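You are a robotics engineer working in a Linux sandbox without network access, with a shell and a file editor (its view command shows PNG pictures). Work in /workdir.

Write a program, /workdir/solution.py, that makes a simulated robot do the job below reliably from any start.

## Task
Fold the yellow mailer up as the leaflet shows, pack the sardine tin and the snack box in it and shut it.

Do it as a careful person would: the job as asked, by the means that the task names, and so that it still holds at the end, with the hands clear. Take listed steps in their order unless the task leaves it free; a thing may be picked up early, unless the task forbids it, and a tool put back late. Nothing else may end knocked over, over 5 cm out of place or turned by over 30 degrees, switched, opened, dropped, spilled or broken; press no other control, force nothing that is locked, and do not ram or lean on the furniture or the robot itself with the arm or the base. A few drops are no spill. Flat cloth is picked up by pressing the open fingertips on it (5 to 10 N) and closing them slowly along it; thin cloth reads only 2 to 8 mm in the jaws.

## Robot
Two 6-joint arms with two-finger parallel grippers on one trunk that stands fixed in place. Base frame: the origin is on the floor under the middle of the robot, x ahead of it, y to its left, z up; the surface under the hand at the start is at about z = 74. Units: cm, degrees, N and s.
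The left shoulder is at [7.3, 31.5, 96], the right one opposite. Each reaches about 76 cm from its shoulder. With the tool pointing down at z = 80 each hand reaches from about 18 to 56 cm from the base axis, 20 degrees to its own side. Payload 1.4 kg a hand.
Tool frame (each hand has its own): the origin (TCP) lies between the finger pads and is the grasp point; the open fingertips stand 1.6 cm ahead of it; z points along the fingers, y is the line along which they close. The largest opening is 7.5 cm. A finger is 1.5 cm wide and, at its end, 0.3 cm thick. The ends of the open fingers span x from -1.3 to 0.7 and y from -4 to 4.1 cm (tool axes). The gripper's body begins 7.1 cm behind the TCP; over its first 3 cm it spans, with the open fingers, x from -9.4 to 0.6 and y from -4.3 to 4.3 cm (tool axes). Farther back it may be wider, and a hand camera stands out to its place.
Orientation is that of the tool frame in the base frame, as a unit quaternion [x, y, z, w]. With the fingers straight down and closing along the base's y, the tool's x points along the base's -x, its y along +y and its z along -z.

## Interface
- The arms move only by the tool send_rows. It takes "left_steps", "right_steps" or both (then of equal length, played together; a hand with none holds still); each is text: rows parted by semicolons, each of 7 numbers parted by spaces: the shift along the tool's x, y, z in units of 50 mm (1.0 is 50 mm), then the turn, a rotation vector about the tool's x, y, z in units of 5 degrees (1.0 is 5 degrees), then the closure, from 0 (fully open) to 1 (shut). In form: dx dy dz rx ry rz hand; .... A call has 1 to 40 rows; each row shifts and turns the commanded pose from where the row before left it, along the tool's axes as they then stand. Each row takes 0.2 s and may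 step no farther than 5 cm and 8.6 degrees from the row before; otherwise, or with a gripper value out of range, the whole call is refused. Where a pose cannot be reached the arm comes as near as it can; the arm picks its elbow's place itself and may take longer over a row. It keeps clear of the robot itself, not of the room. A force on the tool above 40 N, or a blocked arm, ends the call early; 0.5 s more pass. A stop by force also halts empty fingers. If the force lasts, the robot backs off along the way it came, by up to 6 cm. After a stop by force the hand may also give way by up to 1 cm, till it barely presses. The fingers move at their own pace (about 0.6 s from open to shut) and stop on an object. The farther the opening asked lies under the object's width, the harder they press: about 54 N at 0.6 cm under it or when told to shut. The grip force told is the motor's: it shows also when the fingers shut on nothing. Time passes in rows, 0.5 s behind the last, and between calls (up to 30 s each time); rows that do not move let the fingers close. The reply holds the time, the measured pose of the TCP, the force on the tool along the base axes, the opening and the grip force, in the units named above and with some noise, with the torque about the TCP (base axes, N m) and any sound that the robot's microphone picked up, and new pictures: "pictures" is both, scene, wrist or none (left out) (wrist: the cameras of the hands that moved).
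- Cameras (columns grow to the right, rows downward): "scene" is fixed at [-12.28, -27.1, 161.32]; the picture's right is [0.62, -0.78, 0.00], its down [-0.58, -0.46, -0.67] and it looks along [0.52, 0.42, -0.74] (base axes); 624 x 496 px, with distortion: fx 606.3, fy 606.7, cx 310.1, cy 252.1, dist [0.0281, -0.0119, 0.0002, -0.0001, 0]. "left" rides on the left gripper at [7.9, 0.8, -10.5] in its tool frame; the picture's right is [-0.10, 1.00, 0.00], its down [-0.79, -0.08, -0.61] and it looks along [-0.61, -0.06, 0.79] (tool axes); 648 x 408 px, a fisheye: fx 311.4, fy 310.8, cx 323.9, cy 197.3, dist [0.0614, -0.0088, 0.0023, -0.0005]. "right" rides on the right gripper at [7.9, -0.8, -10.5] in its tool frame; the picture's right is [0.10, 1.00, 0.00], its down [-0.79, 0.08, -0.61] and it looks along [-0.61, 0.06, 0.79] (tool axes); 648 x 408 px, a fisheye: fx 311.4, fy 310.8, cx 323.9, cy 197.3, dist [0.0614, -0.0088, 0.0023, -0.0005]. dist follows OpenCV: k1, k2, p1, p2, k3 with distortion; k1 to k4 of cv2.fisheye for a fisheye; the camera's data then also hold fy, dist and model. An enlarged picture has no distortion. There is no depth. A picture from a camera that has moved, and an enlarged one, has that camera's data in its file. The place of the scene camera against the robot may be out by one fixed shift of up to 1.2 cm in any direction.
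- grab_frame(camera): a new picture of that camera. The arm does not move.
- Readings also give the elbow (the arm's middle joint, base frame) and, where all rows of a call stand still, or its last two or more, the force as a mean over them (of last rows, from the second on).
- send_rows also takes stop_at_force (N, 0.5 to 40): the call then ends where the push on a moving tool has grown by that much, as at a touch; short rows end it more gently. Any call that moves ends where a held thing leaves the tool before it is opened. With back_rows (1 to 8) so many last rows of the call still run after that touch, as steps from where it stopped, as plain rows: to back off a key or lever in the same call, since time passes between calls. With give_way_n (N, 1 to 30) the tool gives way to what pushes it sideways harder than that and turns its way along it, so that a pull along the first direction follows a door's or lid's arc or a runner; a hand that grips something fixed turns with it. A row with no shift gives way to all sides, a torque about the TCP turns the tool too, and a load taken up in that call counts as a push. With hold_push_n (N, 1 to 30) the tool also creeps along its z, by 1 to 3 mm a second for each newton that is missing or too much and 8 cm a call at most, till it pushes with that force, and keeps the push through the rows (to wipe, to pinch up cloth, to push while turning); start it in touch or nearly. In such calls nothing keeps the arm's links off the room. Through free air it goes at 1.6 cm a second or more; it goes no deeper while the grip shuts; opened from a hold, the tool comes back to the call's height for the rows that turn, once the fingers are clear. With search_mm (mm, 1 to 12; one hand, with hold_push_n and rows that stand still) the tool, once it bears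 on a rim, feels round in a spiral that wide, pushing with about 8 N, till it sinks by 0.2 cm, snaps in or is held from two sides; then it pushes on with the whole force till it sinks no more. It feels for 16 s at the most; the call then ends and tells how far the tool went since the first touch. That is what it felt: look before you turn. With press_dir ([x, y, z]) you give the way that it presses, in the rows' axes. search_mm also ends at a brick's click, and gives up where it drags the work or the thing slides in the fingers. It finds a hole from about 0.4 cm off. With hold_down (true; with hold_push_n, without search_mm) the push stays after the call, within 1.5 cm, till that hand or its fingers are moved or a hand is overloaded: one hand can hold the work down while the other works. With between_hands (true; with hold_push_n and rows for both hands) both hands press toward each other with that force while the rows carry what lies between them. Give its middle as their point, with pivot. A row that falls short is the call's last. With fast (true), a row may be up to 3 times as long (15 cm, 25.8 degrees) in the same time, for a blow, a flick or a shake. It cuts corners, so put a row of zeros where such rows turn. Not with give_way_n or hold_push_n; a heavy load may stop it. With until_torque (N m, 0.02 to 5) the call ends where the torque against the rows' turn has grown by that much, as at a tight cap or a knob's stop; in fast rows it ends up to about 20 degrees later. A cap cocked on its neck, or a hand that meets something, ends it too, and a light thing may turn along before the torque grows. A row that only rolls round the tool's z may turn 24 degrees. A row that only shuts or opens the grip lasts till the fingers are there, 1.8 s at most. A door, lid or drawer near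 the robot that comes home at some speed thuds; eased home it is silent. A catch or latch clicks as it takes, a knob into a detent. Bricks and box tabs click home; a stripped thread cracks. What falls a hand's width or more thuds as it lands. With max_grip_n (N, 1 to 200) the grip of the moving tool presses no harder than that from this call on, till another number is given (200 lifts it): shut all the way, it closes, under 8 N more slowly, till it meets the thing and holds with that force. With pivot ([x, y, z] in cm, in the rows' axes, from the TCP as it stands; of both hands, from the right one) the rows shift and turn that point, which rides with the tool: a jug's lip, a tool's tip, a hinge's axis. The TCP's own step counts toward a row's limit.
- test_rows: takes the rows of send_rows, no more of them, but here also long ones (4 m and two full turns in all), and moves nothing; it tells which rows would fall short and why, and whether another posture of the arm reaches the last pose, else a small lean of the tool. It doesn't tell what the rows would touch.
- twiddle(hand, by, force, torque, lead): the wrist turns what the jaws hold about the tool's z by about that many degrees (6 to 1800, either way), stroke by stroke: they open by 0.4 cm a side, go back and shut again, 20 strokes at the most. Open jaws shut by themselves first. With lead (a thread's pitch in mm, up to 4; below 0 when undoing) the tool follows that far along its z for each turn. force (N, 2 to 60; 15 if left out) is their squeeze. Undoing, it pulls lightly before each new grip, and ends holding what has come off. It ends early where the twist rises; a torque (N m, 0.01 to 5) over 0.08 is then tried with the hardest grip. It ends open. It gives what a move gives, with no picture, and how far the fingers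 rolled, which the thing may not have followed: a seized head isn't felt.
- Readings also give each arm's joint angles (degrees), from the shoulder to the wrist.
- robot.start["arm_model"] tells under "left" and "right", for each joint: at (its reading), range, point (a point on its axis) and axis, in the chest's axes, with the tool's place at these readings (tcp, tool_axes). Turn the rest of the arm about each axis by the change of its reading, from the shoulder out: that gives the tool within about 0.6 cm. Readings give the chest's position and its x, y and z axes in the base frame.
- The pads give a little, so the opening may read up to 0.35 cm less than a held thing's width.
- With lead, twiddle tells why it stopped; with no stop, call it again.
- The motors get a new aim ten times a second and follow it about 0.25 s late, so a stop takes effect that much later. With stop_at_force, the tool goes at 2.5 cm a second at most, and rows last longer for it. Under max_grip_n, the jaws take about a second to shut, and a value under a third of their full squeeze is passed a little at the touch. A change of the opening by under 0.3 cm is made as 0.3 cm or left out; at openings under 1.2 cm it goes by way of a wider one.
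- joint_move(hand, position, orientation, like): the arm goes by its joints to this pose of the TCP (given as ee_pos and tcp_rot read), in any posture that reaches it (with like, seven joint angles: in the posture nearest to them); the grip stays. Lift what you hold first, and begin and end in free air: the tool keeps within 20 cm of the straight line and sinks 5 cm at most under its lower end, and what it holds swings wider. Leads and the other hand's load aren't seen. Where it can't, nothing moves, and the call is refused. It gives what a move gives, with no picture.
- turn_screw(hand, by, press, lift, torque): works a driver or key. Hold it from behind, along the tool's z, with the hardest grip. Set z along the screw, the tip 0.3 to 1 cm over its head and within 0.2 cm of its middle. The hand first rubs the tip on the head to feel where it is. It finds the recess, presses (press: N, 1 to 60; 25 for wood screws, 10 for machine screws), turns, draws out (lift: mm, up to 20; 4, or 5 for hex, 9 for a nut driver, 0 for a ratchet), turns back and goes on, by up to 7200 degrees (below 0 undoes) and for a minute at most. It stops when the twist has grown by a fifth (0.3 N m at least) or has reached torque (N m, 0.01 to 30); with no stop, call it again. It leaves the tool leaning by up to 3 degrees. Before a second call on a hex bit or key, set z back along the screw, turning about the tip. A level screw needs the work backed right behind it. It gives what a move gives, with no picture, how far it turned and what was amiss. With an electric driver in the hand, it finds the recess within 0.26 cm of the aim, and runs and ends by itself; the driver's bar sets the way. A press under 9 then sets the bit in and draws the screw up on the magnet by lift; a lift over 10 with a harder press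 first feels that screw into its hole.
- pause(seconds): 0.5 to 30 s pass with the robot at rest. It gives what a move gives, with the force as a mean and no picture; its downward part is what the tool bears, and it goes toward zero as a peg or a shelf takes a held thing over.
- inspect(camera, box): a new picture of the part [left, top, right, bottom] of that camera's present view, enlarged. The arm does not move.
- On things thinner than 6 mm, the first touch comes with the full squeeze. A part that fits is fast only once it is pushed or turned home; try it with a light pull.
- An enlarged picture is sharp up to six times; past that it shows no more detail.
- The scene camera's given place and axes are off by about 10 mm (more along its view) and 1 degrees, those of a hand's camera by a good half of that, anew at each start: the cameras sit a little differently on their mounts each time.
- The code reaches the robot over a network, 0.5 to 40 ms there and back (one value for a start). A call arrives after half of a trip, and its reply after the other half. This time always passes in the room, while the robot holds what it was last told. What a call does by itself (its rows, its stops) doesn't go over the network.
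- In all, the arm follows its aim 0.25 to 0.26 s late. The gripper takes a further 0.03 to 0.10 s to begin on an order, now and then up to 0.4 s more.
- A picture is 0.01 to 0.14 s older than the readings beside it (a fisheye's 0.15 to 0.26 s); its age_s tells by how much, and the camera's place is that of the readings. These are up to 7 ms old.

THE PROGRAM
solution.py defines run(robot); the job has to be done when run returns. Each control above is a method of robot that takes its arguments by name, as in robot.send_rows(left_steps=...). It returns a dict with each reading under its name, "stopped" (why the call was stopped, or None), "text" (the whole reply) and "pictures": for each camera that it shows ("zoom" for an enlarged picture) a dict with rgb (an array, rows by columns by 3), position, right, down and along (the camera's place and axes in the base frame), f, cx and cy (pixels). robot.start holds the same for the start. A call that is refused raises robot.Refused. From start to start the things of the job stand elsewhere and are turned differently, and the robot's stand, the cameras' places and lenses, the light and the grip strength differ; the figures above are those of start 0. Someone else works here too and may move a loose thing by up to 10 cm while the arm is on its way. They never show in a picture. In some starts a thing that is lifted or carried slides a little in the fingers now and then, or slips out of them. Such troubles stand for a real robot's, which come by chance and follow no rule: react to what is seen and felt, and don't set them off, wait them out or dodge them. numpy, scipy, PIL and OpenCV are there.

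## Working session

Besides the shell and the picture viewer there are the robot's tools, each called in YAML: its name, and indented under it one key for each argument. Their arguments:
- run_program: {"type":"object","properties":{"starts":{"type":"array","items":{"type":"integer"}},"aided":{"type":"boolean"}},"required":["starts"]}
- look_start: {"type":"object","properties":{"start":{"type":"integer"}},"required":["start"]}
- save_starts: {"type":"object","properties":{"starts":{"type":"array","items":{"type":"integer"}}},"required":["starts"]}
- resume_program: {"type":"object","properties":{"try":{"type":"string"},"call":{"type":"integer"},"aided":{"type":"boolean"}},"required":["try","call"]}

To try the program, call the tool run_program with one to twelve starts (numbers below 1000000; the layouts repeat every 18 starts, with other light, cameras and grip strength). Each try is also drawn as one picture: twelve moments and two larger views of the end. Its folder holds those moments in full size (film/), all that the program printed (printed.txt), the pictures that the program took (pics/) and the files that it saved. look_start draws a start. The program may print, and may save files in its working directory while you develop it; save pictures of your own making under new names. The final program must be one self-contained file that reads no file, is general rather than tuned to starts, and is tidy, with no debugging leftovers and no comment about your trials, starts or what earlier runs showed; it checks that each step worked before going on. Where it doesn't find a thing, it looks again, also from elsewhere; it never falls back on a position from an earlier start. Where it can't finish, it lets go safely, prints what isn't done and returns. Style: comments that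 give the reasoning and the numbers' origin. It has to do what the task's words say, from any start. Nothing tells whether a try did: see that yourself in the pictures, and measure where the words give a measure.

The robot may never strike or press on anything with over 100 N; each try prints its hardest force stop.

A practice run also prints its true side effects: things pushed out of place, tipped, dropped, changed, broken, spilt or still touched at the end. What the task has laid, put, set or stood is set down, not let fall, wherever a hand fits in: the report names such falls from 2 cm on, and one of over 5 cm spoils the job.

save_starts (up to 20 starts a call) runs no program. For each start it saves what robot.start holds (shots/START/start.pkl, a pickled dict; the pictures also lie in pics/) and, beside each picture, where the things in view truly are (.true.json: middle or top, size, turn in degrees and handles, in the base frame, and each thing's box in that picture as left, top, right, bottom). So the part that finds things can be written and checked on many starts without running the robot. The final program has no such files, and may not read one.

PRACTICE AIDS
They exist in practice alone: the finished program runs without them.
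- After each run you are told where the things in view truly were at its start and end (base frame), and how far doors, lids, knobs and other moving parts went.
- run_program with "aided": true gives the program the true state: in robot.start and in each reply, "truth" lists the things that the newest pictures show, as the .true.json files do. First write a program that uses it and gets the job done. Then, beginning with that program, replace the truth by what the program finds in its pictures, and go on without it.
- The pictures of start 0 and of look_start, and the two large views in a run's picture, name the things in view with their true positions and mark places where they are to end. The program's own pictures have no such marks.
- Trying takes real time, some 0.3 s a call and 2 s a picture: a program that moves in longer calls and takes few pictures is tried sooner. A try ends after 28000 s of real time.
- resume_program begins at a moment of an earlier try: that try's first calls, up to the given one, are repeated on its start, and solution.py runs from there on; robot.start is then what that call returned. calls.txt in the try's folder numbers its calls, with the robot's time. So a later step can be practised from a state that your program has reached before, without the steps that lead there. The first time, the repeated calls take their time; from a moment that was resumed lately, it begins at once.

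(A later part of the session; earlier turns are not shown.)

run_program:
  starts: [50,53,57,47,36,40]
  aided: true

```text
start 50: the program ran to its end; ended at 948 s after 647 calls; force stops 0; side effects: none; picture: runs/086_start50/film.png
truly, at the start (base frame, cm): yellow mailer middle [42.3, -24.5, 74.1], turned -81.0 degrees; sardine tin middle [32.7, 20.1, 75.0], turned -96.0 degrees; yellow mailer inside top [42.7, -24.5, 74.3], turned -81.0 degrees; snack box middle [64.4, -41.6, 75.0], turned -166.0 degrees; yellow mailer left inner wall middle [39.1, -4.4, 74.1], turned to 0.0 degrees (shut 90.0, open 0.0); yellow mailer left wall top middle [39.7, -7.7, 74.1], turned to 0.0 degrees (shut 90.0, open 0.0); yellow mailer left front ear middle [31.3, -13.4, 74.1], turned to -0.0 degrees (shut 90.0, open 0.0); yellow mailer front wall middle [33.2, -26.0, 74.1], turned to 0.0 degrees (shut 90.0, open 0.0); yellow mailer left outer wall middle [40.2, -11.2, 74.1], turned to 0.0 degrees (shut 90.0, open 0.0); yellow mailer right front ear middle [35.2, -38.5, 74.1], turned to -0.0 degrees (shut 90.0, open 0.0); yellow mailer right outer wall middle [44.4, -37.9, 74.1], turned to 0.0 degrees (shut 90.0, open 0.0); yellow mailer left back ear middle [49.4, -10.5, 74.1], turned to 0.0 degrees (shut 90.0, open 0.0); yellow mailer right wall top middle [44.9, -41.3, 74.1], turned to 0.0 degrees (shut 90.0, open 0.0); yellow mailer back wall middle [51.5, -23.1, 74.1], turned to -0.0 degrees (shut 90.0, open 0.0); yellow mailer right inner wall middle [45.5, -44.7, 74.1], turned to 0.0 degrees (shut 90.0, open 0.0); yellow mailer right back ear middle [53.3, -35.7, 74.1], turned to 0.0 degrees (shut 90.0, open 0.0)
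truly, at the end (base frame, cm): tomato paste can middle [50.2, 42.0, 78.3], turned -83.0 degrees; saltine stack middle [50.2, 33.2, 78.3], turned -83.0 degrees; yellow mailer right wall top middle [40.5, -11.7, 80.4], turned to 91.4 degrees (shut 90.0, open 0.0); yellow mailer right outer wall middle [40.5, -12.0, 77.3], turned to 89.6 degrees (shut 90.0, open 0.0); yellow mailer right inner wall middle [40.6, -11.3, 77.3], turned to 87.9 degrees (shut 90.0, open 0.0); yellow mailer right lid wing middle [40.7, -10.9, 77.9], turned to 90.5 degrees (shut 90.0, open 0.0); saltine stack middle [59.0, 42.0, 78.3], turned -97.0 degrees; salsa jar middle [59.0, 33.2, 78.0], turned -97.0 degrees; yellow mailer left wall top middle [42.3, 8.3, 80.5], turned to 89.4 degrees (shut 90.0, open 0.0); yellow mailer left outer wall middle [42.3, 8.6, 77.3], turned to 89.6 degrees (shut 90.0, open 0.0); yellow mailer left inner wall middle [42.3, 7.9, 77.4], turned to 89.9 degrees (shut 90.0, open 0.0); yellow mailer left lid wing middle [42.3, 7.5, 77.9], turned to 89.1 degrees (shut 90.0, open 0.0); storage caddy middle [56.2, 59.5, 77.0], turned -90.0 degrees; yellow mailer lid middle [41.5, -1.7, 80.2], turned to 91.3 degrees (shut 90.0, open 0.0); drying sachet pack middle [54.2, -66.0, 79.2], turned -83.0 degrees; yellow mailer front wall middle [35.3, -1.2, 77.3], turned to 89.5 degrees (shut 90.0, open 0.0)
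truly, parts that move: yellow mailer left inner wall turns from 90 (shut) to 0 (open) degrees: 0 at the start, 0 to 106.2 on the way, 89.9 at the end; yellow mailer left wall top turns from 90 (shut) to 0 (open) degrees: 0 at the start, -0.2 to 99.6 on the way, 89.4 at the end; yellow mailer left front ear turns from 90 (shut) to 0 (open) degrees: -0 at the start, -0 to 155.8 on the way, 89.5 at the end; yellow mailer front wall turns from 90 (shut) to 0 (open) degrees: 0 at the start, 0 to 116 on the way, 89.5 at the end; yellow mailer left outer wall turns from 90 (shut) to 0 (open) degrees: 0 at the start, 0 to 90.4 on the way, 89.6 at the end; yellow mailer right front ear turns from 90 (shut) to 0 (open) degrees: -0 at the start, -0 to 161 on the way, 89.5 at the end; yellow mailer right outer wall turns from 90 (shut) to 0 (open) degrees: 0 at the start, 0 to 90.4 on the way, 89.6 at the end; yellow mailer left back ear turns from 90 (shut) to 0 (open) degrees: 0 at the start, -1.2 to 153.2 on the way, 89.6 at the end

start 53: the program ran to its end; ended at 1057 s after 714 calls; force stops 1, the hardest at 40 N; side effects: none; picture: runs/086_start53/film.png
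truly, at the start (base frame, cm): yellow mailer middle [42.3, -5.6, 74.1], turned -123.0 degrees; sardine tin middle [36.1, 34.5, 75.0], turned 97.0 degrees; yellow mailer inside top [42.6, -5.8, 74.3], turned -123.0 degrees; snack box middle [49.1, -30.4, 75.2], turned -89.0 degrees; yellow mailer left front ear middle [41.4, 10.1, 74.1], turned to -0.0 degrees (shut 90.0, open 0.0); yellow mailer front wall middle [34.5, -0.6, 74.1], turned to 0.0 degrees (shut 90.0, open 0.0); yellow mailer left outer wall middle [49.6, 5.8, 74.1], turned to 0.0 degrees (shut 90.0, open 0.0); yellow mailer left wall top middle [51.4, 8.7, 74.1], turned to 0.0 degrees (shut 90.0, open 0.0); yellow mailer left inner wall middle [53.3, 11.6, 74.1], turned to 0.0 degrees (shut 90.0, open 0.0); yellow mailer right front ear middle [27.7, -11.4, 74.1], turned to -0.0 degrees (shut 90.0, open 0.0); drying sachet pack middle [54.2, -51.0, 79.2], turned -83.0 degrees; yellow mailer right inner wall middle [31.3, -22.8, 74.1], turned to 0.0 degrees (shut 90.0, open 0.0); yellow mailer left back ear middle [56.9, 0.2, 74.1], turned to 0.0 degrees (shut 90.0, open 0.0); yellow mailer right wall top middle [33.1, -19.9, 74.1], turned to 0.0 degrees (shut 90.0, open 0.0); yellow mailer right outer wall middle [35.0, -17.0, 74.1], turned to -0.0 degrees (shut 90.0, open 0.0); yellow mailer back wall middle [50.1, -10.6, 74.1], turned to 0.0 degrees (shut 90.0, open 0.0)
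truly, at the end (base frame, cm): saltine stack middle [50.2, 48.2, 78.3], turned -83.0 degrees; yellow mailer right wall top middle [38.1, -11.9, 80.5], turned to 88.6 degrees (shut 90.0, open 0.0); tomato paste can middle [50.2, 57.0, 78.3], turned -83.0 degrees; yellow mailer right outer wall middle [38.1, -12.2, 77.3], turned to 89.6 degrees (shut 90.0, open 0.0); drying sachet pack middle [54.2, -51.0, 79.2], turned -83.0 degrees; yellow mailer right inner wall middle [38.2, -11.5, 77.4], turned to 90.7 degrees (shut 90.0, open 0.0); yellow mailer left wall top middle [41.0, 7.9, 80.5], turned to 90.1 degrees (shut 90.0, open 0.0); salsa jar middle [59.0, 48.2, 78.0], turned -97.0 degrees; yellow mailer left outer wall middle [41.1, 8.2, 77.3], turned to 89.6 degrees (shut 90.0, open 0.0); yellow mailer left inner wall middle [41.0, 7.5, 77.3], turned to 89.3 degrees (shut 90.0, open 0.0); yellow mailer left lid wing middle [41.0, 7.0, 77.9], turned to 91.9 degrees (shut 90.0, open 0.0); saltine stack middle [59.0, 57.0, 78.3], turned -97.0 degrees; bag clip pack middle [62.2, -48.5, 79.2], turned -86.0 degrees; yellow mailer lid middle [39.6, -2.0, 80.2], turned to 91.2 degrees (shut 90.0, open 0.0); yellow mailer front wall middle [33.5, -1.1, 77.3], turned to 89.3 degrees (shut 90.0, open 0.0); yellow mailer tuck flap middle [33.8, -1.1, 77.2], turned to 88.3 degrees (shut 90.0, open 0.0)
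truly, parts that move: yellow mailer left front ear turns from 90 (shut) to 0 (open) degrees: -0 at the start, -0 to 158.9 on the way, 89.5 at the end; yellow mailer front wall turns from 90 (shut) to 0 (open) degrees: 0 at the start, 0 to 115.7 on the way, 89.3 at the end; yellow mailer left outer wall turns from 90 (shut) to 0 (open) degrees: 0 at the start, 0 to 90.4 on the way, 89.6 at the end; yellow mailer left wall top turns from 90 (shut) to 0 (open) degrees: 0 at the start, 0 to 99.5 on the way, 90.1 at the end; yellow mailer left inner wall turns from 90 (shut) to 0 (open) degrees: 0 at the start, 0 to 108.9 on the way, 89.3 at the end; yellow mailer right front ear turns from 90 (shut) to 0 (open) degrees: -0 at the start, -0 to 154.7 on the way, 89.5 at the end; yellow mailer right inner wall turns from 90 (shut) to 0 (open) degrees: 0 at the start, 0 to 111.4 on the way, 90.7 at the end; yellow mailer left back ear turns from 90 (shut) to 0 (open) degrees: 0 at the start, -1.2 to 156.9 on the way, 89.6 at the end
Trying to raise the front wall: stopped in row 11 (left hand): the force on the tool passed its limit at 40 N (the readings are from after the stop); the commanded pose is now the measured one.

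start 57: the program ran to its end; ended at 323 s after 222 calls; force stops 0; side effects: mailer is still touched; mailer front is still touched; picture: runs/086_start57/film.png
truly, at the start (base frame, cm): yellow mailer middle [28.6, -4.1, 74.1], turned -79.0 degrees; sardine tin middle [58.8, 21.6, 75.0], turned 63.0 degrees; yellow mailer inside top [28.9, -4.1, 74.3], turned -79.0 degrees; snack box middle [46.9, -27.2, 75.0], turned 46.0 degrees; tomato paste can middle [45.2, 52.0, 78.3], turned -83.0 degrees; saltine stack middle [45.2, 43.2, 78.3], turned -83.0 degrees; yellow mailer right wall top middle [31.9, -20.8, 74.1], turned to 0.0 degrees (shut 90.0, open 0.0); yellow mailer right outer wall middle [31.2, -17.4, 74.1], turned to 0.0 degrees (shut 90.0, open 0.0); yellow mailer right inner wall middle [32.5, -24.2, 74.1], turned to 0.0 degrees (shut 90.0, open 0.0); yellow mailer right back ear middle [40.0, -14.8, 74.1], turned to 0.0 degrees (shut 90.0, open 0.0); saltine stack middle [54.0, 52.0, 78.3], turned -97.0 degrees; salsa jar middle [54.0, 43.2, 78.0], turned -97.0 degrees; yellow mailer right front ear middle [22.1, -18.4, 74.1], turned to -0.0 degrees (shut 90.0, open 0.0); yellow mailer right lid wing middle [49.0, -11.8, 74.1], turned to 0.0 degrees (shut 90.0, open 0.0); yellow mailer back wall middle [37.7, -2.3, 74.1], turned to -0.0 degrees (shut 90.0, open 0.0); yellow mailer front wall middle [19.5, -5.9, 74.1], turned to 0.0 degrees (shut 90.0, open 0.0)
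truly, at the end (base frame, cm): yellow mailer middle [40.3, -3.3, 74.2], turned -44.0 degrees; sardine tin middle [32.7, 46.3, 75.0], turned -1.0 degrees; yellow mailer inside top [40.5, -3.0, 74.3], turned -44.0 degrees; snack box middle [33.3, 57.2, 75.0], turned -1.0 degrees; yellow mailer front wall middle [35.8, -7.9, 77.3], turned to 84.0 degrees (shut 90.0, open 0.0); yellow mailer left front ear middle [26.6, 0.9, 77.2], turned to 0.0 degrees (shut 90.0, open 0.0); yellow mailer left outer wall middle [30.5, 6.1, 74.2], turned to 0.1 degrees (shut 90.0, open 0.0); yellow mailer left wall top middle [28.0, 8.5, 74.2], turned to 0.1 degrees (shut 90.0, open 0.0); yellow mailer right front ear middle [45.0, -16.7, 77.2], turned to 0.0 degrees (shut 90.0, open 0.0); yellow mailer back wall middle [46.7, 3.5, 74.1], turned to 0.2 degrees (shut 90.0, open 0.0); yellow mailer right outer wall middle [50.0, -12.6, 74.2], turned to 0.2 degrees (shut 90.0, open 0.0); yellow mailer left inner wall middle [25.5, 10.8, 74.2], turned to -0.0 degrees (shut 90.0, open 0.0); yellow mailer left back ear middle [37.4, 12.2, 74.2], turned to 0.0 degrees (shut 90.0, open 0.0); yellow mailer right wall top middle [52.6, -15.0, 74.2], turned to 0.1 degrees (shut 90.0, open 0.0); yellow mailer right back ear middle [55.8, -5.4, 74.2], turned to 0.1 degrees (shut 90.0, open 0.0); yellow mailer right inner wall middle [55.0, -17.3, 74.2], turned to -0.0 degrees (shut 90.0, open 0.0)
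truly, parts that move: yellow mailer right wall top turns from 90 (shut) to 0 (open) degrees: 0 at the start, 0 to 0.2 on the way, 0.1 at the end; yellow mailer right outer wall turns from 90 (shut) to 0 (open) degrees: 0 at the start, 0 to 0.2 on the way, 0.2 at the end; yellow mailer right inner wall turns from 90 (shut) to 0 (open) degrees: 0 at the start, 0 to 0 on the way, -0 at the end; yellow mailer right back ear turns from 90 (shut) to 0 (open) degrees: 0 at the start, 0 to 0.1 on the way, 0.1 at the end; yellow mailer right front ear turns from 90 (shut) to 0 (open) degrees: -0 at the start, -0 to -0 on the way, 0 at the end; yellow mailer right lid wing turns from 90 (shut) to 0 (open) degrees: 0 at the start, 0 to 0 on the way, 0 at the end; yellow mailer back wall turns from 90 (shut) to 0 (open) degrees: -0 at the start, -0.2 to 0.2 on the way, 0.2 at the end; yellow mailer front wall turns from 90 (shut) to 0 (open) degrees: 0 at the start, 0 to 84 on the way, 84 at the end

start 47: the program ran to its end; ended at 983 s after 675 calls; force stops 0; side effects: none; picture: runs/086_start47/film.png
truly, at the start (base frame, cm): yellow mailer middle [45.5, 16.3, 74.2], turned -136.0 degrees; sardine tin middle [49.7, 37.9, 75.0], turned -22.0 degrees; yellow mailer inside top [45.8, 16.0, 74.3], turned -136.0 degrees; snack box middle [25.4, -26.3, 75.0], turned 37.0 degrees; yellow mailer right inner wall middle [30.9, 2.0, 74.2], turned to -0.0 degrees (shut 90.0, open 0.0); tomato paste can middle [45.2, 62.0, 78.3], turned -83.0 degrees; yellow mailer right wall top middle [33.4, 4.4, 74.2], turned to -0.0 degrees (shut 90.0, open 0.0); saltine stack middle [45.2, 53.2, 78.3], turned -83.0 degrees; yellow mailer right outer wall middle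 [35.9, 6.8, 74.2], turned to 0.0 degrees (shut 90.0, open 0.0); yellow mailer right back ear middle [42.8, 0.8, 74.2], turned to -0.0 degrees (shut 90.0, open 0.0); yellow mailer right front ear middle [30.0, 13.9, 74.2], turned to -0.0 degrees (shut 90.0, open 0.0); saltine stack middle [54.0, 62.0, 78.3], turned -97.0 degrees; yellow mailer right lid wing middle [50.2, -5.1, 74.2], turned to -0.0 degrees (shut 90.0, open 0.0); salsa jar middle [54.0, 53.2, 78.0], turned -97.0 degrees; yellow mailer back wall middle [52.0, 9.6, 74.2], turned to 0.0 degrees (shut 90.0, open 0.0); storage caddy middle [51.2, 79.5, 77.0], turned -90.0 degrees
truly, at the end (base frame, cm): drying sachet pack middle [49.2, -46.0, 79.2], turned -83.0 degrees; saltine stack middle [45.2, 53.2, 78.3], turned -83.0 degrees; yellow mailer right wall top middle [39.4, -11.7, 80.5], turned to 89.9 degrees (shut 90.0, open 0.0); bag clip pack middle [57.1, -43.8, 79.2], turned -84.0 degrees; yellow mailer right outer wall middle [39.3, -12.0, 77.3], turned to 89.6 degrees (shut 90.0, open 0.0); tomato paste can middle [45.2, 62.0, 78.3], turned -83.0 degrees; yellow mailer right inner wall middle [39.4, -11.3, 77.4], turned to 89.5 degrees (shut 90.0, open 0.0); salsa jar middle [54.0, 53.2, 78.0], turned -97.0 degrees; yellow mailer left wall top middle [41.0, 8.3, 80.5], turned to 89.3 degrees (shut 90.0, open 0.0); yellow mailer left outer wall middle [41.1, 8.6, 77.3], turned to 89.6 degrees (shut 90.0, open 0.0); yellow mailer left inner wall middle [41.0, 7.9, 77.4], turned to 90.0 degrees (shut 90.0, open 0.0); crossbar middle [45.2, -65.0, 75.2], turned -90.0 degrees; yellow mailer left lid wing middle [41.0, 7.3, 77.9], turned to 93.1 degrees (shut 90.0, open 0.0); saltine stack middle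 [54.0, 62.0, 78.3], turned -97.0 degrees; jar label pack middle [65.2, -46.0, 79.2], turned -96.0 degrees; tomato paste can middle [62.8, 53.2, 78.3], turned -97.0 degrees
truly, parts that move: yellow mailer right inner wall turns from 90 (shut) to 0 (open) degrees: -0 at the start, -0 to 110.5 on the way, 89.5 at the end; yellow mailer right wall top turns from 90 (shut) to 0 (open) degrees: -0 at the start, -0 to 90.5 on the way, 89.9 at the end; yellow mailer right outer wall turns from 90 (shut) to 0 (open) degrees: 0 at the start, 0 to 90.4 on the way, 89.6 at the end; yellow mailer right back ear turns from 90 (shut) to 0 (open) degrees: -0 at the start, -11.5 to 148.7 on the way, 89.5 at the end; yellow mailer right front ear turns from 90 (shut) to 0 (open) degrees: -0 at the start, -0 to 156.4 on the way, 89.5 at the end; yellow mailer right lid wing turns from 90 (shut) to 0 (open) degrees: -0 at the start, -0 to 160.6 on the way, 94 at the end; yellow mailer back wall turns from 90 (shut) to 0 (open) degrees: 0 at the start, -0.2 to 141.5 on the way, 90.9 at the end; yellow mailer left front ear turns from 90 (shut) to 0 (open) degrees: -0 at the start, -0 to 163.1 on the way, 89.5 at the end

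start 36: the program ran to its end; ended at 975 s after 669 calls; force stops 0; side effects: none; picture: runs/086_start36/film.png
truly, at the start (base frame, cm): yellow mailer middle [29.2, 12.8, 74.2], turned -117.0 degrees; sardine tin middle [46.6, 32.8, 75.2], turned -108.0 degrees; yellow mailer inside top [29.6, 12.6, 74.3], turned -117.0 degrees; snack box middle [46.0, -20.1, 75.0], turned -10.0 degrees; yellow mailer right back ear middle [31.7, -2.7, 74.1], turned to 0.0 degrees (shut 90.0, open 0.0); yellow mailer right wall top middle [21.6, -2.4, 74.2], turned to -0.0 degrees (shut 90.0, open 0.0); yellow mailer right inner wall middle [20.1, -5.5, 74.2], turned to -0.0 degrees (shut 90.0, open 0.0); yellow mailer right outer wall middle [23.2, 0.7, 74.2], turned to -0.0 degrees (shut 90.0, open 0.0); yellow mailer right lid wing middle [40.6, -5.9, 74.1], turned to 0.0 degrees (shut 90.0, open 0.0); tomato paste can middle [45.2, 62.0, 78.3], turned -83.0 degrees; yellow mailer right front ear middle [15.3, 5.5, 74.2], turned to -0.0 degrees (shut 90.0, open 0.0); saltine stack middle [45.2, 53.2, 78.3], turned -83.0 degrees; yellow mailer back wall middle [37.5, 8.6, 74.1], turned to 0.0 degrees (shut 90.0, open 0.0); yellow mailer lid middle [45.7, 4.5, 74.1], turned to -0.0 degrees (shut 90.0, open 0.0); yellow mailer front wall middle [20.9, 16.9, 74.2], turned to -0.0 degrees (shut 90.0, open 0.0); saltine stack middle [54.0, 62.0, 78.3], turned -97.0 degrees
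truly, at the end (base frame, cm): yellow mailer middle [41.4, -1.4, 74.1], turned -97.0 degrees; drying sachet pack middle [49.2, -46.0, 79.2], turned -83.0 degrees; saltine stack middle [45.2, 53.2, 78.3], turned -83.0 degrees; yellow mailer right wall top middle [40.3, -11.4, 80.5], turned to 89.5 degrees (shut 90.0, open 0.0); bag clip pack middle [57.2, -43.5, 79.2], turned -86.0 degrees; tomato paste can middle [45.2, 62.0, 78.3], turned -83.0 degrees; salsa jar middle [54.0, 53.2, 78.0], turned -97.0 degrees; yellow mailer right outer wall middle [40.3, -11.7, 77.3], turned to 89.6 degrees (shut 90.0, open 0.0); yellow mailer right inner wall middle [40.3, -11.0, 77.4], turned to 89.8 degrees (shut 90.0, open 0.0); yellow mailer left wall top middle [42.6, 8.5, 80.5], turned to 89.9 degrees (shut 90.0, open 0.0); yellow mailer left outer wall middle [42.6, 8.9, 77.3], turned to 89.6 degrees (shut 90.0, open 0.0); crossbar middle [45.2, -65.0, 75.2], turned -90.0 degrees; yellow mailer left lid wing middle [42.5, 7.5, 77.9], turned to 94.1 degrees (shut 90.0, open 0.0); saltine stack middle [54.0, 62.0, 78.3], turned -97.0 degrees; jar label pack middle [65.2, -46.0, 79.2], turned -96.0 degrees; tomato paste can middle [62.8, 53.2, 78.3], turned -97.0 degrees
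truly, parts that move: yellow mailer right back ear turns from 90 (shut) to 0 (open) degrees: 0 at the start, -12.3 to 152.4 on the way, 89.6 at the end; yellow mailer right wall top turns from 90 (shut) to 0 (open) degrees: -0 at the start, -0 to 90 on the way, 89.5 at the end; yellow mailer right inner wall turns from 90 (shut) to 0 (open) degrees: -0 at the start, -0 to 112 on the way, 89.8 at the end; yellow mailer right outer wall turns from 90 (shut) to 0 (open) degrees: -0 at the start, -0 to 90.4 on the way, 89.6 at the end; yellow mailer right lid wing turns from 90 (shut) to 0 (open) degrees: 0 at the start, 0 to 161.2 on the way, 94.1 at the end; yellow mailer right front ear turns from 90 (shut) to 0 (open) degrees: -0 at the start, -0 to 163.1 on the way, 89.5 at the end; yellow mailer back wall turns from 90 (shut) to 0 (open) degrees: 0 at the start, -0.2 to 141.9 on the way, 91 at the end; yellow mailer lid turns from 90 (shut) to 0 (open) degrees: -0 at the start, -4.5 to 91.2 on the way, 91.2 at the end

start 40: the program ran to its end; ended at 776 s after 452 calls; force stops 1, the hardest at 40 N; side effects: none; picture: runs/086_start40/film.png
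truly, at the start (base frame, cm): yellow mailer middle [34.2, -0.4, 74.2], turned -88.0 degrees; sardine tin middle [45.8, 15.1, 75.3], turned -86.0 degrees; yellow mailer inside top [34.6, -0.3, 74.3], turned -88.0 degrees; snack box middle [53.3, -36.1, 75.0], turned -92.0 degrees; tomato paste can middle [45.2, 47.0, 78.3], turned -83.0 degrees; yellow mailer right outer wall middle [34.8, -13.8, 74.2], turned to 0.0 degrees (shut 90.0, open 0.0); yellow mailer right front ear middle [25.6, -13.5, 74.1], turned to 0.0 degrees (shut 90.0, open 0.0); saltine stack middle [45.2, 38.2, 78.3], turned -83.0 degrees; yellow mailer right wall top middle [34.9, -17.3, 74.2], turned to 0.0 degrees (shut 90.0, open 0.0); yellow mailer right inner wall middle [35.1, -20.8, 74.2], turned to 0.0 degrees (shut 90.0, open 0.0); yellow mailer front wall middle [24.9, -0.8, 74.2], turned to 0.0 degrees (shut 90.0, open 0.0); yellow mailer right back ear middle [43.9, -12.7, 74.2], turned to 0.0 degrees (shut 90.0, open 0.0); yellow mailer back wall middle [43.5, 0.0, 74.2], turned to -0.0 degrees (shut 90.0, open 0.0); saltine stack middle [54.0, 47.0, 78.3], turned -97.0 degrees; salsa jar middle [54.0, 38.2, 78.0], turned -97.0 degrees; yellow mailer left inner wall middle [33.3, 20.0, 74.2], turned to -0.0 degrees (shut 90.0, open 0.0)
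truly, at the end (base frame, cm): yellow mailer middle [41.4, 2.7, 74.2], turned -105.0 degrees; sardine tin middle [31.8, 46.7, 75.0], turned -1.0 degrees; yellow mailer inside top [41.8, 2.6, 74.3], turned -105.0 degrees; snack box middle [33.1, 57.7, 75.0], turned -1.0 degrees; saltine stack middle [45.2, 38.2, 78.3], turned -83.0 degrees; tomato paste can middle [45.2, 47.0, 78.3], turned -83.0 degrees; yellow mailer left front ear middle [37.5, 16.8, 76.9], turned to 0.1 degrees (shut 90.0, open 0.0); salsa jar middle [54.0, 38.2, 78.0], turned -97.0 degrees; saltine stack middle [54.0, 47.0, 78.3], turned -97.0 degrees; yellow mailer left inner wall middle [46.6, 22.4, 74.2], turned to -0.1 degrees (shut 90.0, open 0.0); yellow mailer right inner wall middle [36.3, -17.1, 74.2], turned to -0.1 degrees (shut 90.0, open 0.0); yellow mailer left wall top middle [45.7, 19.1, 74.2], turned to 0.0 degrees (shut 90.0, open 0.0); yellow mailer right wall top middle [37.2, -13.8, 74.2], turned to -0.0 degrees (shut 90.0, open 0.0); yellow mailer left outer wall middle [44.8, 15.7, 74.2], turned to 0.1 degrees (shut 90.0, open 0.0); yellow mailer right lid wing middle [45.9, -10.4, 84.7], turned to 7.8 degrees (shut 90.0, open 0.0); drying sachet pack middle [49.2, -61.0, 79.2], turned -83.0 degrees
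truly, parts that move: yellow mailer right outer wall turns from 90 (shut) to 0 (open) degrees: 0 at the start, 0 to 2 on the way, 0.1 at the end; yellow mailer right front ear turns from 90 (shut) to 0 (open) degrees: 0 at the start, 0 to 0.3 on the way, 0.1 at the end; yellow mailer right wall top turns from 90 (shut) to 0 (open) degrees: 0 at the start, 0 to 0.2 on the way, -0 at the end; yellow mailer right inner wall turns from 90 (shut) to 0 (open) degrees: 0 at the start, -0.1 to 0.1 on the way, -0.1 at the end; yellow mailer front wall turns from 90 (shut) to 0 (open) degrees: 0 at the start, 0 to 117.1 on the way, 66.9 at the end; yellow mailer right back ear turns from 90 (shut) to 0 (open) degrees: 0 at the start, -22.7 to 0.6 on the way, -7.9 at the end; yellow mailer back wall turns from 90 (shut) to 0 (open) degrees: -0 at the start, -0 to 145.7 on the way, 51.6 at the end; yellow mailer left inner wall turns from 90 (shut) to 0 (open) degrees: -0 at the start, -0.1 to -0 on the way, -0.1 at the end
Trying to raise the back wall: the left arm can't reach there.
Trying to raise the back wall: stopped in row 14 (left hand): the force on the tool passed its limit at 40 N (the readings are from after the stop); the commanded pose is now the measured one.
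Trying to raise the back wall: stopped in row 1 (left hand): the arm was blocked; the commanded pose is now the measured one.
Trying to raise the back wall: the mailer is not where it should be.
Trying to raise the back wall: the mailer is not where it should be.
Trying to raise the back wall: the mailer is not where it should be.
```

```bash
cd /workdir; dev/sm 86 50 53 57 47 36 40 | grep -v 'SURVEY\|SHOWN\|ROOM' | cut -c1-140 | head -70
```

```text
== 50
  MEASURE err(-0.35,0.13,0.5) prior(-0.4,0.3,0) lid 1>3.9/1.5 tuck 41>48.0/39.7 126 0.59
DONE
END  t 948
== 53
  MEASURE err(0.02,0.13,-0.6) prior(0.2,0.2,-1) front 12>7.6/0.1 177 0.94
TROUBLE raise the front wall | stopped in row 11 (left hand): the force on the tool passed its limit at 40 N (the readings are from after th
  JOINT 250 left 375.9 [0.07 0.01 0.01]
  MEASURE err(-0.26,0.05,-0.4) prior(-0.2,-0.0,1) lid 1>0.3/-0.2 tuck 0>6.5/-0.2 117 0.61
DONE
END rW95 t 1057
== 57
1, in g
  File "/workdir/dev/sol.py", line 1154, in raise_front_wall
    self.go(arm, pinch(tip, x, gap=gap, press=25 - tip / 5).but(gap=2), turn=3)
  File "/workdir/dev/sol.py", line 925, in go
    return self.move(self.placed({arm: ways}), **options)
  File "/workdir/dev/h.py", line 56, in move
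  File "/workdir/dev/sol.py", line 282, in move
    return self.move({arm: ways[min(leg, len(ways) - 1):] for arm, ways in plan.items()}, step, turn, still, **options)
TypeError: Dev.move() takes 2 positional arguments but 5 were given
== 47
  MEASURE err(-0.15,0.08,0.5) prior(-0.1,-0.2,0) lid 1>1.4/-0.3 tuck 0>7.4/0.0 151 0.66
DONE
END lW93 rW94 t 983
== 36
  MEASURE err(-0.17,0.22,-0.3) prior(0.6,0.3,-1) front 72>71.8/67.7 181 0.91
  MEASURE err(-0.10,0.20,-0.0) prior(-0.2,0.2,-0) front 72>71.9/67.7 180 0.88
  MEASURE err(-0.24,0.10,-0.5) prior(-0.3,0.2,-0) lid 2>3.6/1.5 tuck 41>47.3/40.5 132 0.55
DONE
END lW94 rW94 t 975
== 40
  MEASURE err(-0.08,0.09,0.3) prior(0.2,0.1,-0) front 13>7.6/2.3 186 0.98
TROUBLE raise the back wall | the left arm can't reach there ['raise_back_wall:1201', 'move:56']
TROUBLE raise the back wall | stopped in row 14 (left hand): the force on the tool passed its limit at 40 N (the readings are from after the
  JOINT 362 right 574.5 [ 0.   -0.03  0.01]
TROUBLE raise the back wall | stopped in row 1 (left hand): the arm was blocked; the commanded pose is now the measured one ['raise_back_wal
  MEASURE err(-0.25,0.15,-0.8) prior(-0.5,0.6,-0) back 82>98.6/84.0 56 0.47
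  MEASURE err(-0.74,0.02,-1.5) prior(-0.7,0.0,-2) back 80>80.0/89.9 21 0.25 REJECTED
  MEASURE err(-0.71,-0.07,-1.5) prior(-0.7,-0.1,-2) back 80>80.0/89.9 24 0.35 REJECTED
TROUBLE raise the back wall | the mailer is not where it should be ['raise_back_wall:1212', 'locate:1029']
  MEASURE err(-0.31,-0.48,0.6) prior(-0.2,-0.3,-0) back 80>104.3/89.4 61 0.68
  MEASURE err(-0.94,0.11,0.1) prior(-0.9,0.1,0) back 80>80.0/58.4 17 0.09 REJECTED
  MEASURE err(-0.94,0.11,0.1) prior(-0.9,0.1,0) back 80>80.0/58.4 17 0.14 REJECTED
TROUBLE raise the back wall | the mailer is not where it should be ['raise_back_wall:1212', 'locate:1029']
  MEASURE err(-0.45,-0.56,-0.4) prior(-0.4,-0.6,-0) back 80>80.0/46.8 49 0.38 REJECTED
  MEASURE err(-0.42,-0.66,-0.4) prior(-0.4,-0.7,-0) back 80>80.0/46.9 36 0.29 REJECTED
TROUBLE raise the back wall | the mailer is not where it should be ['raise_back_wall:1193', 'locate:1029']
GAVE UP raise the back wall
  JOINT 451 left 776.0 [-0.03  0.04  0.08]
END BW52 FW67 lBE-6 lFE0 lI-0 lW0 lO0 lP0 L60 rBE-8 rFE0 rI-0 rW8 rO0 rP-0 T1 t 776
```

```bash
cd /workdir; dev/lg 86 40 | grep 'SURVEY\|ROOM'; dev/lg 86 40 | awk '/SAVED 6/{f=1} f' | grep -v 'carry' | cut -c1-200 | head -44
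```

```text
SURVEY [4, 4] rms 0.63 err [0.49 0.3 ] 1.2 cpu 2
ROOM {'far': 65, 'left': 33, 'right': -48}
SURVEY [10, 10] rms 0.87 err [ 0.58 -0.18] 0.3 cpu 3
SAVED 6 329
#335 locate:1023 t509 R(-1.9,-10.0,20.4) o7.49 | BW22 FW110 dM(-1.0,-0.2,-4)
  MEASURE err(-0.16,-0.06,0.2) prior(0.9,0.3,4) back 23>22.0/22.2 116 0.83 
#338 raise_back_wall:1196 t514 R(17.8,-20.5,10.2)F(-5,3,2) o0.0 | BW22 FW110 dM(0.2,0.1,-0)
#339 raise_back_wall:1197 t515 R(20.7,-17.5,4.3) o0.0 | BW22 FW110 dM(0.2,0.1,-0)
#340 raise_back_wall:1197 t516 R(20.9,-17.4,4.1)F(-6,1,3) o0.0 | BW22 FW110 dM(0.2,0.1,-0)
#341 raise_back_wall:1197 t516 R(20.9,-17.5,4.1) o0.0 | BW22 FW110 dM(0.2,0.1,-0)
#342 raise_back_wall:1198 t518 R(20.7,-10.6,3.9) o0.0 | BW24 FW110 rW2 dM(0.2,0.1,-0)
#342 raise_back_wall:1201 t518 R(20.7,-10.6,3.9) o0.0 L(-4.7,4.0,5.2)e(-3.5,-2.2,2.7)F(-5,-4,21) o0.26 | BW24 FW110 rW2 dM(0.2,0.1,-0)
TROUBLE raise the back wall | the left arm can't reach there ['raise_back_wall:1201', 'move:56']
#343 withdraw:1658 t520 R(20.6,-22.0,11.6)e(-0.0,0.1,0.3) o0.0 | BW24 FW110 dM(0.3,0.1,-0)
#350 locate:1023 t530 R(-2.8,-9.5,20.3) o7.49 | BW23 FW106 dM(0.4,0.1,0)
  MEASURE err(-0.09,-0.01,0.0) prior(-0.4,-0.1,-0) back 22>22.5/23.0 141 0.9 
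#353 raise_back_wall:1196 t535 R(17.6,-20.5,10.1)F(-5,3,1) o0.0 | BW23 FW106 dM(0.1,0.0,-0)
#354 raise_back_wall:1197 t536 R(20.8,-17.4,4.3)F(-8,2,3) o0.0 | BW23 FW106 dM(0.1,0.0,-0)
#355 raise_back_wall:1197 t537 R(20.9,-17.5,4.2)F(-6,3,2) o0.0 | BW23 FW106 dM(0.1,0.0,-0)
#356 raise_back_wall:1198 t539 R(20.6,-10.6,3.8)e(-0.2,-0.1,-0.4)F(7,-2,-3) o0.0 | BW24 FW106 rW2 dM(0.1,0.0,-0)
#357 raise_back_wall:1201 t545 R(2.0,-5.6,6.8)e(2.9,1.9,2.2)F(3,0,8) o0.0 L(-6.1,3.2,3.5)e(1.4,-0.3,1.6) o0.23 | BW140 FW42 L13 rBE-6 rW8 rO2 T-2 dM(4.1,-0.4,4)t4
#359 raise_back_wall:1205 t569 R(8.6,-8.4,13.6) o0.0 L(1.9,2.8,4.8) o0.23 | BW119 FW68 L2 rBE-9 rW8 dM(9.6,-2.1,-3) stopped in row 14 (left hand): the force on the tool passed its limit at 4
TROUBLE raise the back wall | stopped in row 14 (left hand): the force on the tool passed its limit at 40 N (the readings are from after the ['raise_back_wall:1205', 'move:56']
#360 withdraw:1658 t571 R(7.9,-19.3,22.1) o0.0 | BW86 FW68 lBE-9 rW8 dM(9.5,-2.0,-3)
  JOINT 362 right 574.5 [ 0.   -0.03  0.01]
#368 locate:1023 t582 R(-2.7,-9.5,20.3)F(4,3,2) o7.49 | BW83 FW94 lBE-9 lO2 rW8 dM(0.4,-0.4,1)t2
  MEASURE err(-0.38,0.51,0.4) prior(-0.4,0.3,-1) back 22>82.4/82.8 90 0.68 
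#371 raise_back_wall:1196 t587 R(6.8,-20.6,20.8) o0.0 | BW83 FW94 lBE-9 rBE-9 rW8 dM(0.3,-0.5,-0)t1
#372 raise_back_wall:1197 t588 R(9.9,-17.5,14.8) o0.0 | BW83 FW94 lBE-9 rBE-9 rW8 dM(0.3,-0.5,-0)t1
#373 raise_back_wall:1198 t589 R(9.8,-10.3,14.7) o0.0 | BW83 FW94 lBE-9 rBE-9 rW8 dM(0.2,-0.4,-0)t1
#374 raise_back_wall:1201 t594 R(0.7,-6.5,6.3)e(1.6,1.0,1.7)F(3,-0,8) o0.0 L(-7.3,2.7,3.5)e(0.2,-0.8,1.7)F(-1,-4,6) o0.23 | BW143 FW40 L10 rBE-14 rW8 T-4 dM(2.9,-1.1,3)
#376 raise_back_wall:1205 t618 R(11.0,-8.9,13.6) o0.0 L(-1.1,2.9,5.1)e(4.7,-0.6,2.5)F(0,-1,14) o0.26 | BW90 FW76 lBE-10 L21 rBE-10 rW8 dM(6.1,-1.5,-0)
#377 raise_back_wall:1207 t619 R(11.1,-20.2,13.6)F(-6,2,2) o0.0 | BW90 FW76 lBE-10 L21 rBE-10 rW8 dM(6.1,-1.5,-0)
#378 raise_back_wall:1208 t620 L(-1.1,2.9,5.1)e(4.7,-0.6,2.5)F(2,-2,13) o0.26 | BW90 FW76 lBE-10 L21 rBE-10 rW8 dM(6.1,-1.5,-0)
#379 raise_back_wall:1208 t621 L(-0.5,2.7,5.5) o0.23 | BW85 FW74 L20 rBE-10 rW8 dM(6.9,-2.0,-1)t2 stopped in row 1 (left hand): the arm was blocked; the commanded pose is now the measured on
TROUBLE raise the back wall | stopped in row 1 (left hand): the arm was blocked; the commanded pose is now the measured one ['raise_back_wall:1208', 'reach:928']
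#379 withdraw:1658 t621 R(11.1,-20.1,13.6) o0.0 | BW85 FW74 L20 rBE-10 rW8 dM(6.9,-2.0,-1)t2
#380 withdraw:1658 t623 R(10.7,-27.6,19.1) o0.0 | BW85 FW77 lBE-10 L20 rW8 dM(6.1,-1.6,-0)
#387 locate:1023 t633 R(-2.6,-9.5,20.4)F(-4,-4,-2) o7.49 | BW84 FW92 lBE-10 L19 rW8 dM(0.5,-0.6,0)
  MEASURE err(-0.25,0.15,-0.8) prior(-0.5,0.6,-0) back 82>98.6/84.0 56 0.47 
#390 raise_back_wall:1196 t640 R(2.8,-20.6,21.3) o0.0 | BW84 FW92 lBE-10 L19 rW8 dM(0.2,-0.1,1)
#391 raise_back_wall:1197 t641 R(5.8,-17.4,15.3) o0.0 | BW84 FW92 lBE-10 L19 rBE-10 rW8 dM(0.2,-0.1,1)
#392 raise_back_wall:1198 t643 R(5.7,-10.5,15.4) o0.0 | BW84 FW92 lBE-10 L19 rBE-10 rW8 dM(0.2,-0.1,1)
#393 raise_back_wall:1201 t647 R(0.2,-6.7,6.0)e(1.1,0.8,1.5)F(0,-2,8) o0.0 L(-8.7,3.0,3.5)e(-0.8,-1.0,1.6)F(-1,-2,8) o0.23 | BW141 FW43 L12 rBE-12 rW8 T-8 dM(1.4,-0.9,2)
#395 raise_back_wall:1205 t671 R(10.9,-8.9,13.5) o0.0 L(-4.8,3.1,5.1)e(1.4,-0.9,2.6)F(1,-2,16) o0.23 | BW90 FW85 lBE-10 L21 rBE-10 rW8 dM(2.1,-1.2,1)
#396 raise_back_wall:1207 t672 R(11.0,-20.1,13.8) o0.0 | BW90 FW85 lBE-10 L21 rBE-10 rW8 dM(2.0,-1.2,1)
#397 raise_back_wall:1208 t673 L(-4.8,3.1,5.1)e(1.4,-0.9,2.6)F(1,-2,17) o0.23 | BW90 FW85 lBE-10 L21 rBE-10 rW8 dM(2.0,-1.2,1)
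```

```bash
cd /workdir; dev/lg 86 40 | awk '/SAVED 5/{f=1} f' | awk '/raise_back/{exit} 1' | grep -v 'drag' | cut -c1-170 | tail -30;  echo; dev/lg 86 36 | awk '/SAVED 5/{f=1} f' | awk '/raise_back/{exit} 1' | grep 'break_back' | cut -c1-170 | tail -9
```

```text
#304 take_hold:1100 t464 L(-6.7,4.3,2.3) o5.81 | FW66 dM(0.0,0.0,-0)
#305 take_hold:1100 t465 L(-6.6,4.3,2.3) o5.81 | FW66 dM(0.0,0.0,-0)
#307 jaws t467 L(-6.3,4.2,2.6) o0.2 | FW80 dM(0.1,-0.1,-0)
#308 break_back_crease:1170 t468 L(-5.4,4.1,2.9)e(0.4,-0.1,0.3)F(-4,1,3) o0.2 | FW88 dM(0.5,-0.3,-0)t1
#309 break_back_crease:1170 t468 L(-5.5,4.0,2.8)e(0.3,-0.1,0.2) o0.2 | FW89 dM(0.5,-0.3,-0)t1
#310 break_back_crease:1170 t469 L(-5.6,4.0,2.7) o0.2 | FW89 dM(0.5,-0.3,-0)
#311 locate:1023 t471 R(-1.7,-10.0,20.0)e(-0.2,0.1,-0.3) o7.49 | FW89 dM(0.5,-0.3,-0)
  MEASURE err(-0.00,0.09,-0.3) prior(-0.5,0.3,0) back 0>0.2/0.4 113 0.97 
#314 break_back_crease:1173 t475 R(9.7,-12.5,10.4)F(-5,-2,1) o0.0 | FW90 dM(0.0,-0.1,0)
#315 break_back_crease:1174 t476 R(9.6,-6.6,1.4)F(-5,-3,2) o0.0 | FW90 dM(0.0,-0.1,0)
#316 break_back_crease:1174 t477 R(10.0,-6.4,1.5)e(0.3,0.1,0.2) o0.0 | FW90 dM(0.0,-0.1,0)
#317 break_back_crease:1174 t477 R(9.6,-6.5,1.3) o0.0 | FW90 dM(-0.1,-0.1,0)
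#318 break_back_crease:1175 t479 R(9.0,-6.7,0.4)e(-0.7,-0.2,0.1)F(-4,-2,21) o0.0 | FW89 dM(-0.1,-0.1,0)
#319 break_back_crease:1178 t483 L(0.9,4.5,13.9)e(-2.1,0.4,0.1)F(-7,2,-1) o0.23 | BW50 FW69 rO2 dM(2.2,-0.0,-1)t50
#321 break_back_crease:1180 t493 L(-4.1,4.4,10.2)e(-1.2,0.3,-0.2) o0.23 | BW25 FW75 rO2 dM(0.6,0.0,-1)t25
#322 break_back_crease:1181 t495 R(8.7,-19.7,11.2) o0.0 | BW25 FW74 dM(0.7,-0.1,-1)t25
#323 break_back_crease:1182 t497 L(-5.6,4.3,5.2) o0.23 | BW23 FW90 dM(0.5,-0.1,0)t1
#324 break_back_crease:1183 t498 L(-4.9,2.7,5.0)e(1.1,-1.4,2.5)F(-2,4,14) o0.26 | BW23 FW89 dM(1.4,-1.4,1)
#325 break_back_crease:1183 t498 L(-5.0,2.6,5.0)e(1.1,-1.6,2.4)F(-4,7,23) o0.26 | BW23 FW89 dM(1.4,-1.4,1)
#326 break_back_crease:1183 t499 L(-4.9,2.0,5.1)e(1.2,-2.1,2.5)F(-6,8,24) o0.23 | BW23 FW87 dM(1.6,-2.0,-1)
#327 locate:1023 t500 R(-2.3,-10.2,20.1) o7.49 | BW23 FW87 dM(0.5,0.5,1)
  MEASURE err(0.01,0.02,0.6) prior(-0.5,-0.5,-1) back 28>22.7/22.7 106 0.75 
SAVED 6 329
#330 carry:1117 t503 L(-5.2,2.0,5.1)e(0.8,-1.7,2.2)F(-1,6,16) o0.23 | BW23 FW98 dM(0.5,-2.3,-4)
#331 carry:1119 t505 L(-9.6,1.5,5.0)e(-3.5,-2.2,2.1)F(-0,-5,12) o0.23 | BW22 FW108 dM(-5.1,-2.7,-3)
#332 carry:1120 t506 L(-9.6,1.5,5.0)e(-3.6,-2.2,2.5)F(-2,-3,14) o0.23 | BW22 FW108 dM(-5.1,-2.7,-3)
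#333 carry:1120 t507 L(-9.7,1.5,5.1)e(-3.7,-2.3,2.6)F(-6,-4,19) o0.23 | BW22 FW110 dM(-5.1,-2.7,-3)
#334 carry:1120 t508 L(-9.5,1.6,5.2)e(-3.5,-2.2,2.7)F(-2,-2,20) o0.26 | BW22 FW110 dM(-4.6,-2.4,-1)
#335 locate:1023 t509 R(-1.9,-10.0,20.4) o7.49 | BW22 FW110 dM(-1.0,-0.2,-4)
  MEASURE err(-0.16,-0.06,0.2) prior(0.9,0.3,4) back 23>22.0/22.2 116 0.83 

#301 break_back_crease:1170 t442 L(-5.6,4.0,2.6) o0.21 | FW90 dM(0.5,-0.6,0)
#305 break_back_crease:1173 t448 R(9.8,-12.5,10.2)F(-5,-2,1) o0.0 | FW90 dM(0.1,-0.4,0)
#306 break_back_crease:1174 t449 R(9.6,-6.5,1.2) o0.0 | FW90 dM(0.1,-0.4,0)
#307 break_back_crease:1175 t451 R(9.2,-6.7,0.2)e(-0.5,-0.2,-0.1)F(-3,0,20) o0.0 | FW90 dM(0.1,-0.4,0)
#308 break_back_crease:1178 t454 L(1.9,4.4,13.3)e(-1.1,0.2,-0.4)F(-7,3,-3) o0.21 | BW62 FW55 rO2 dM(3.5,-0.3,0)t62
#310 break_back_crease:1180 t465 L(-3.2,4.3,9.9)e(-0.3,0.1,-0.4) o0.21 | BW36 FW60 rO2 dM(1.4,-0.3,0)t36
#311 break_back_crease:1181 t467 R(8.7,-19.6,11.4) o0.0 | BW36 FW61 dM(1.3,-0.3,0)t36
#312 break_back_crease:1182 t468 L(-5.8,4.2,5.0) o0.21 | BW29 FW79 dM(0.2,-0.3,0)t11
#313 break_back_crease:1183 t469 L(-6.0,4.2,2.6) o0.21 | BW29 FW90 dM(0.1,-0.3,0)
```

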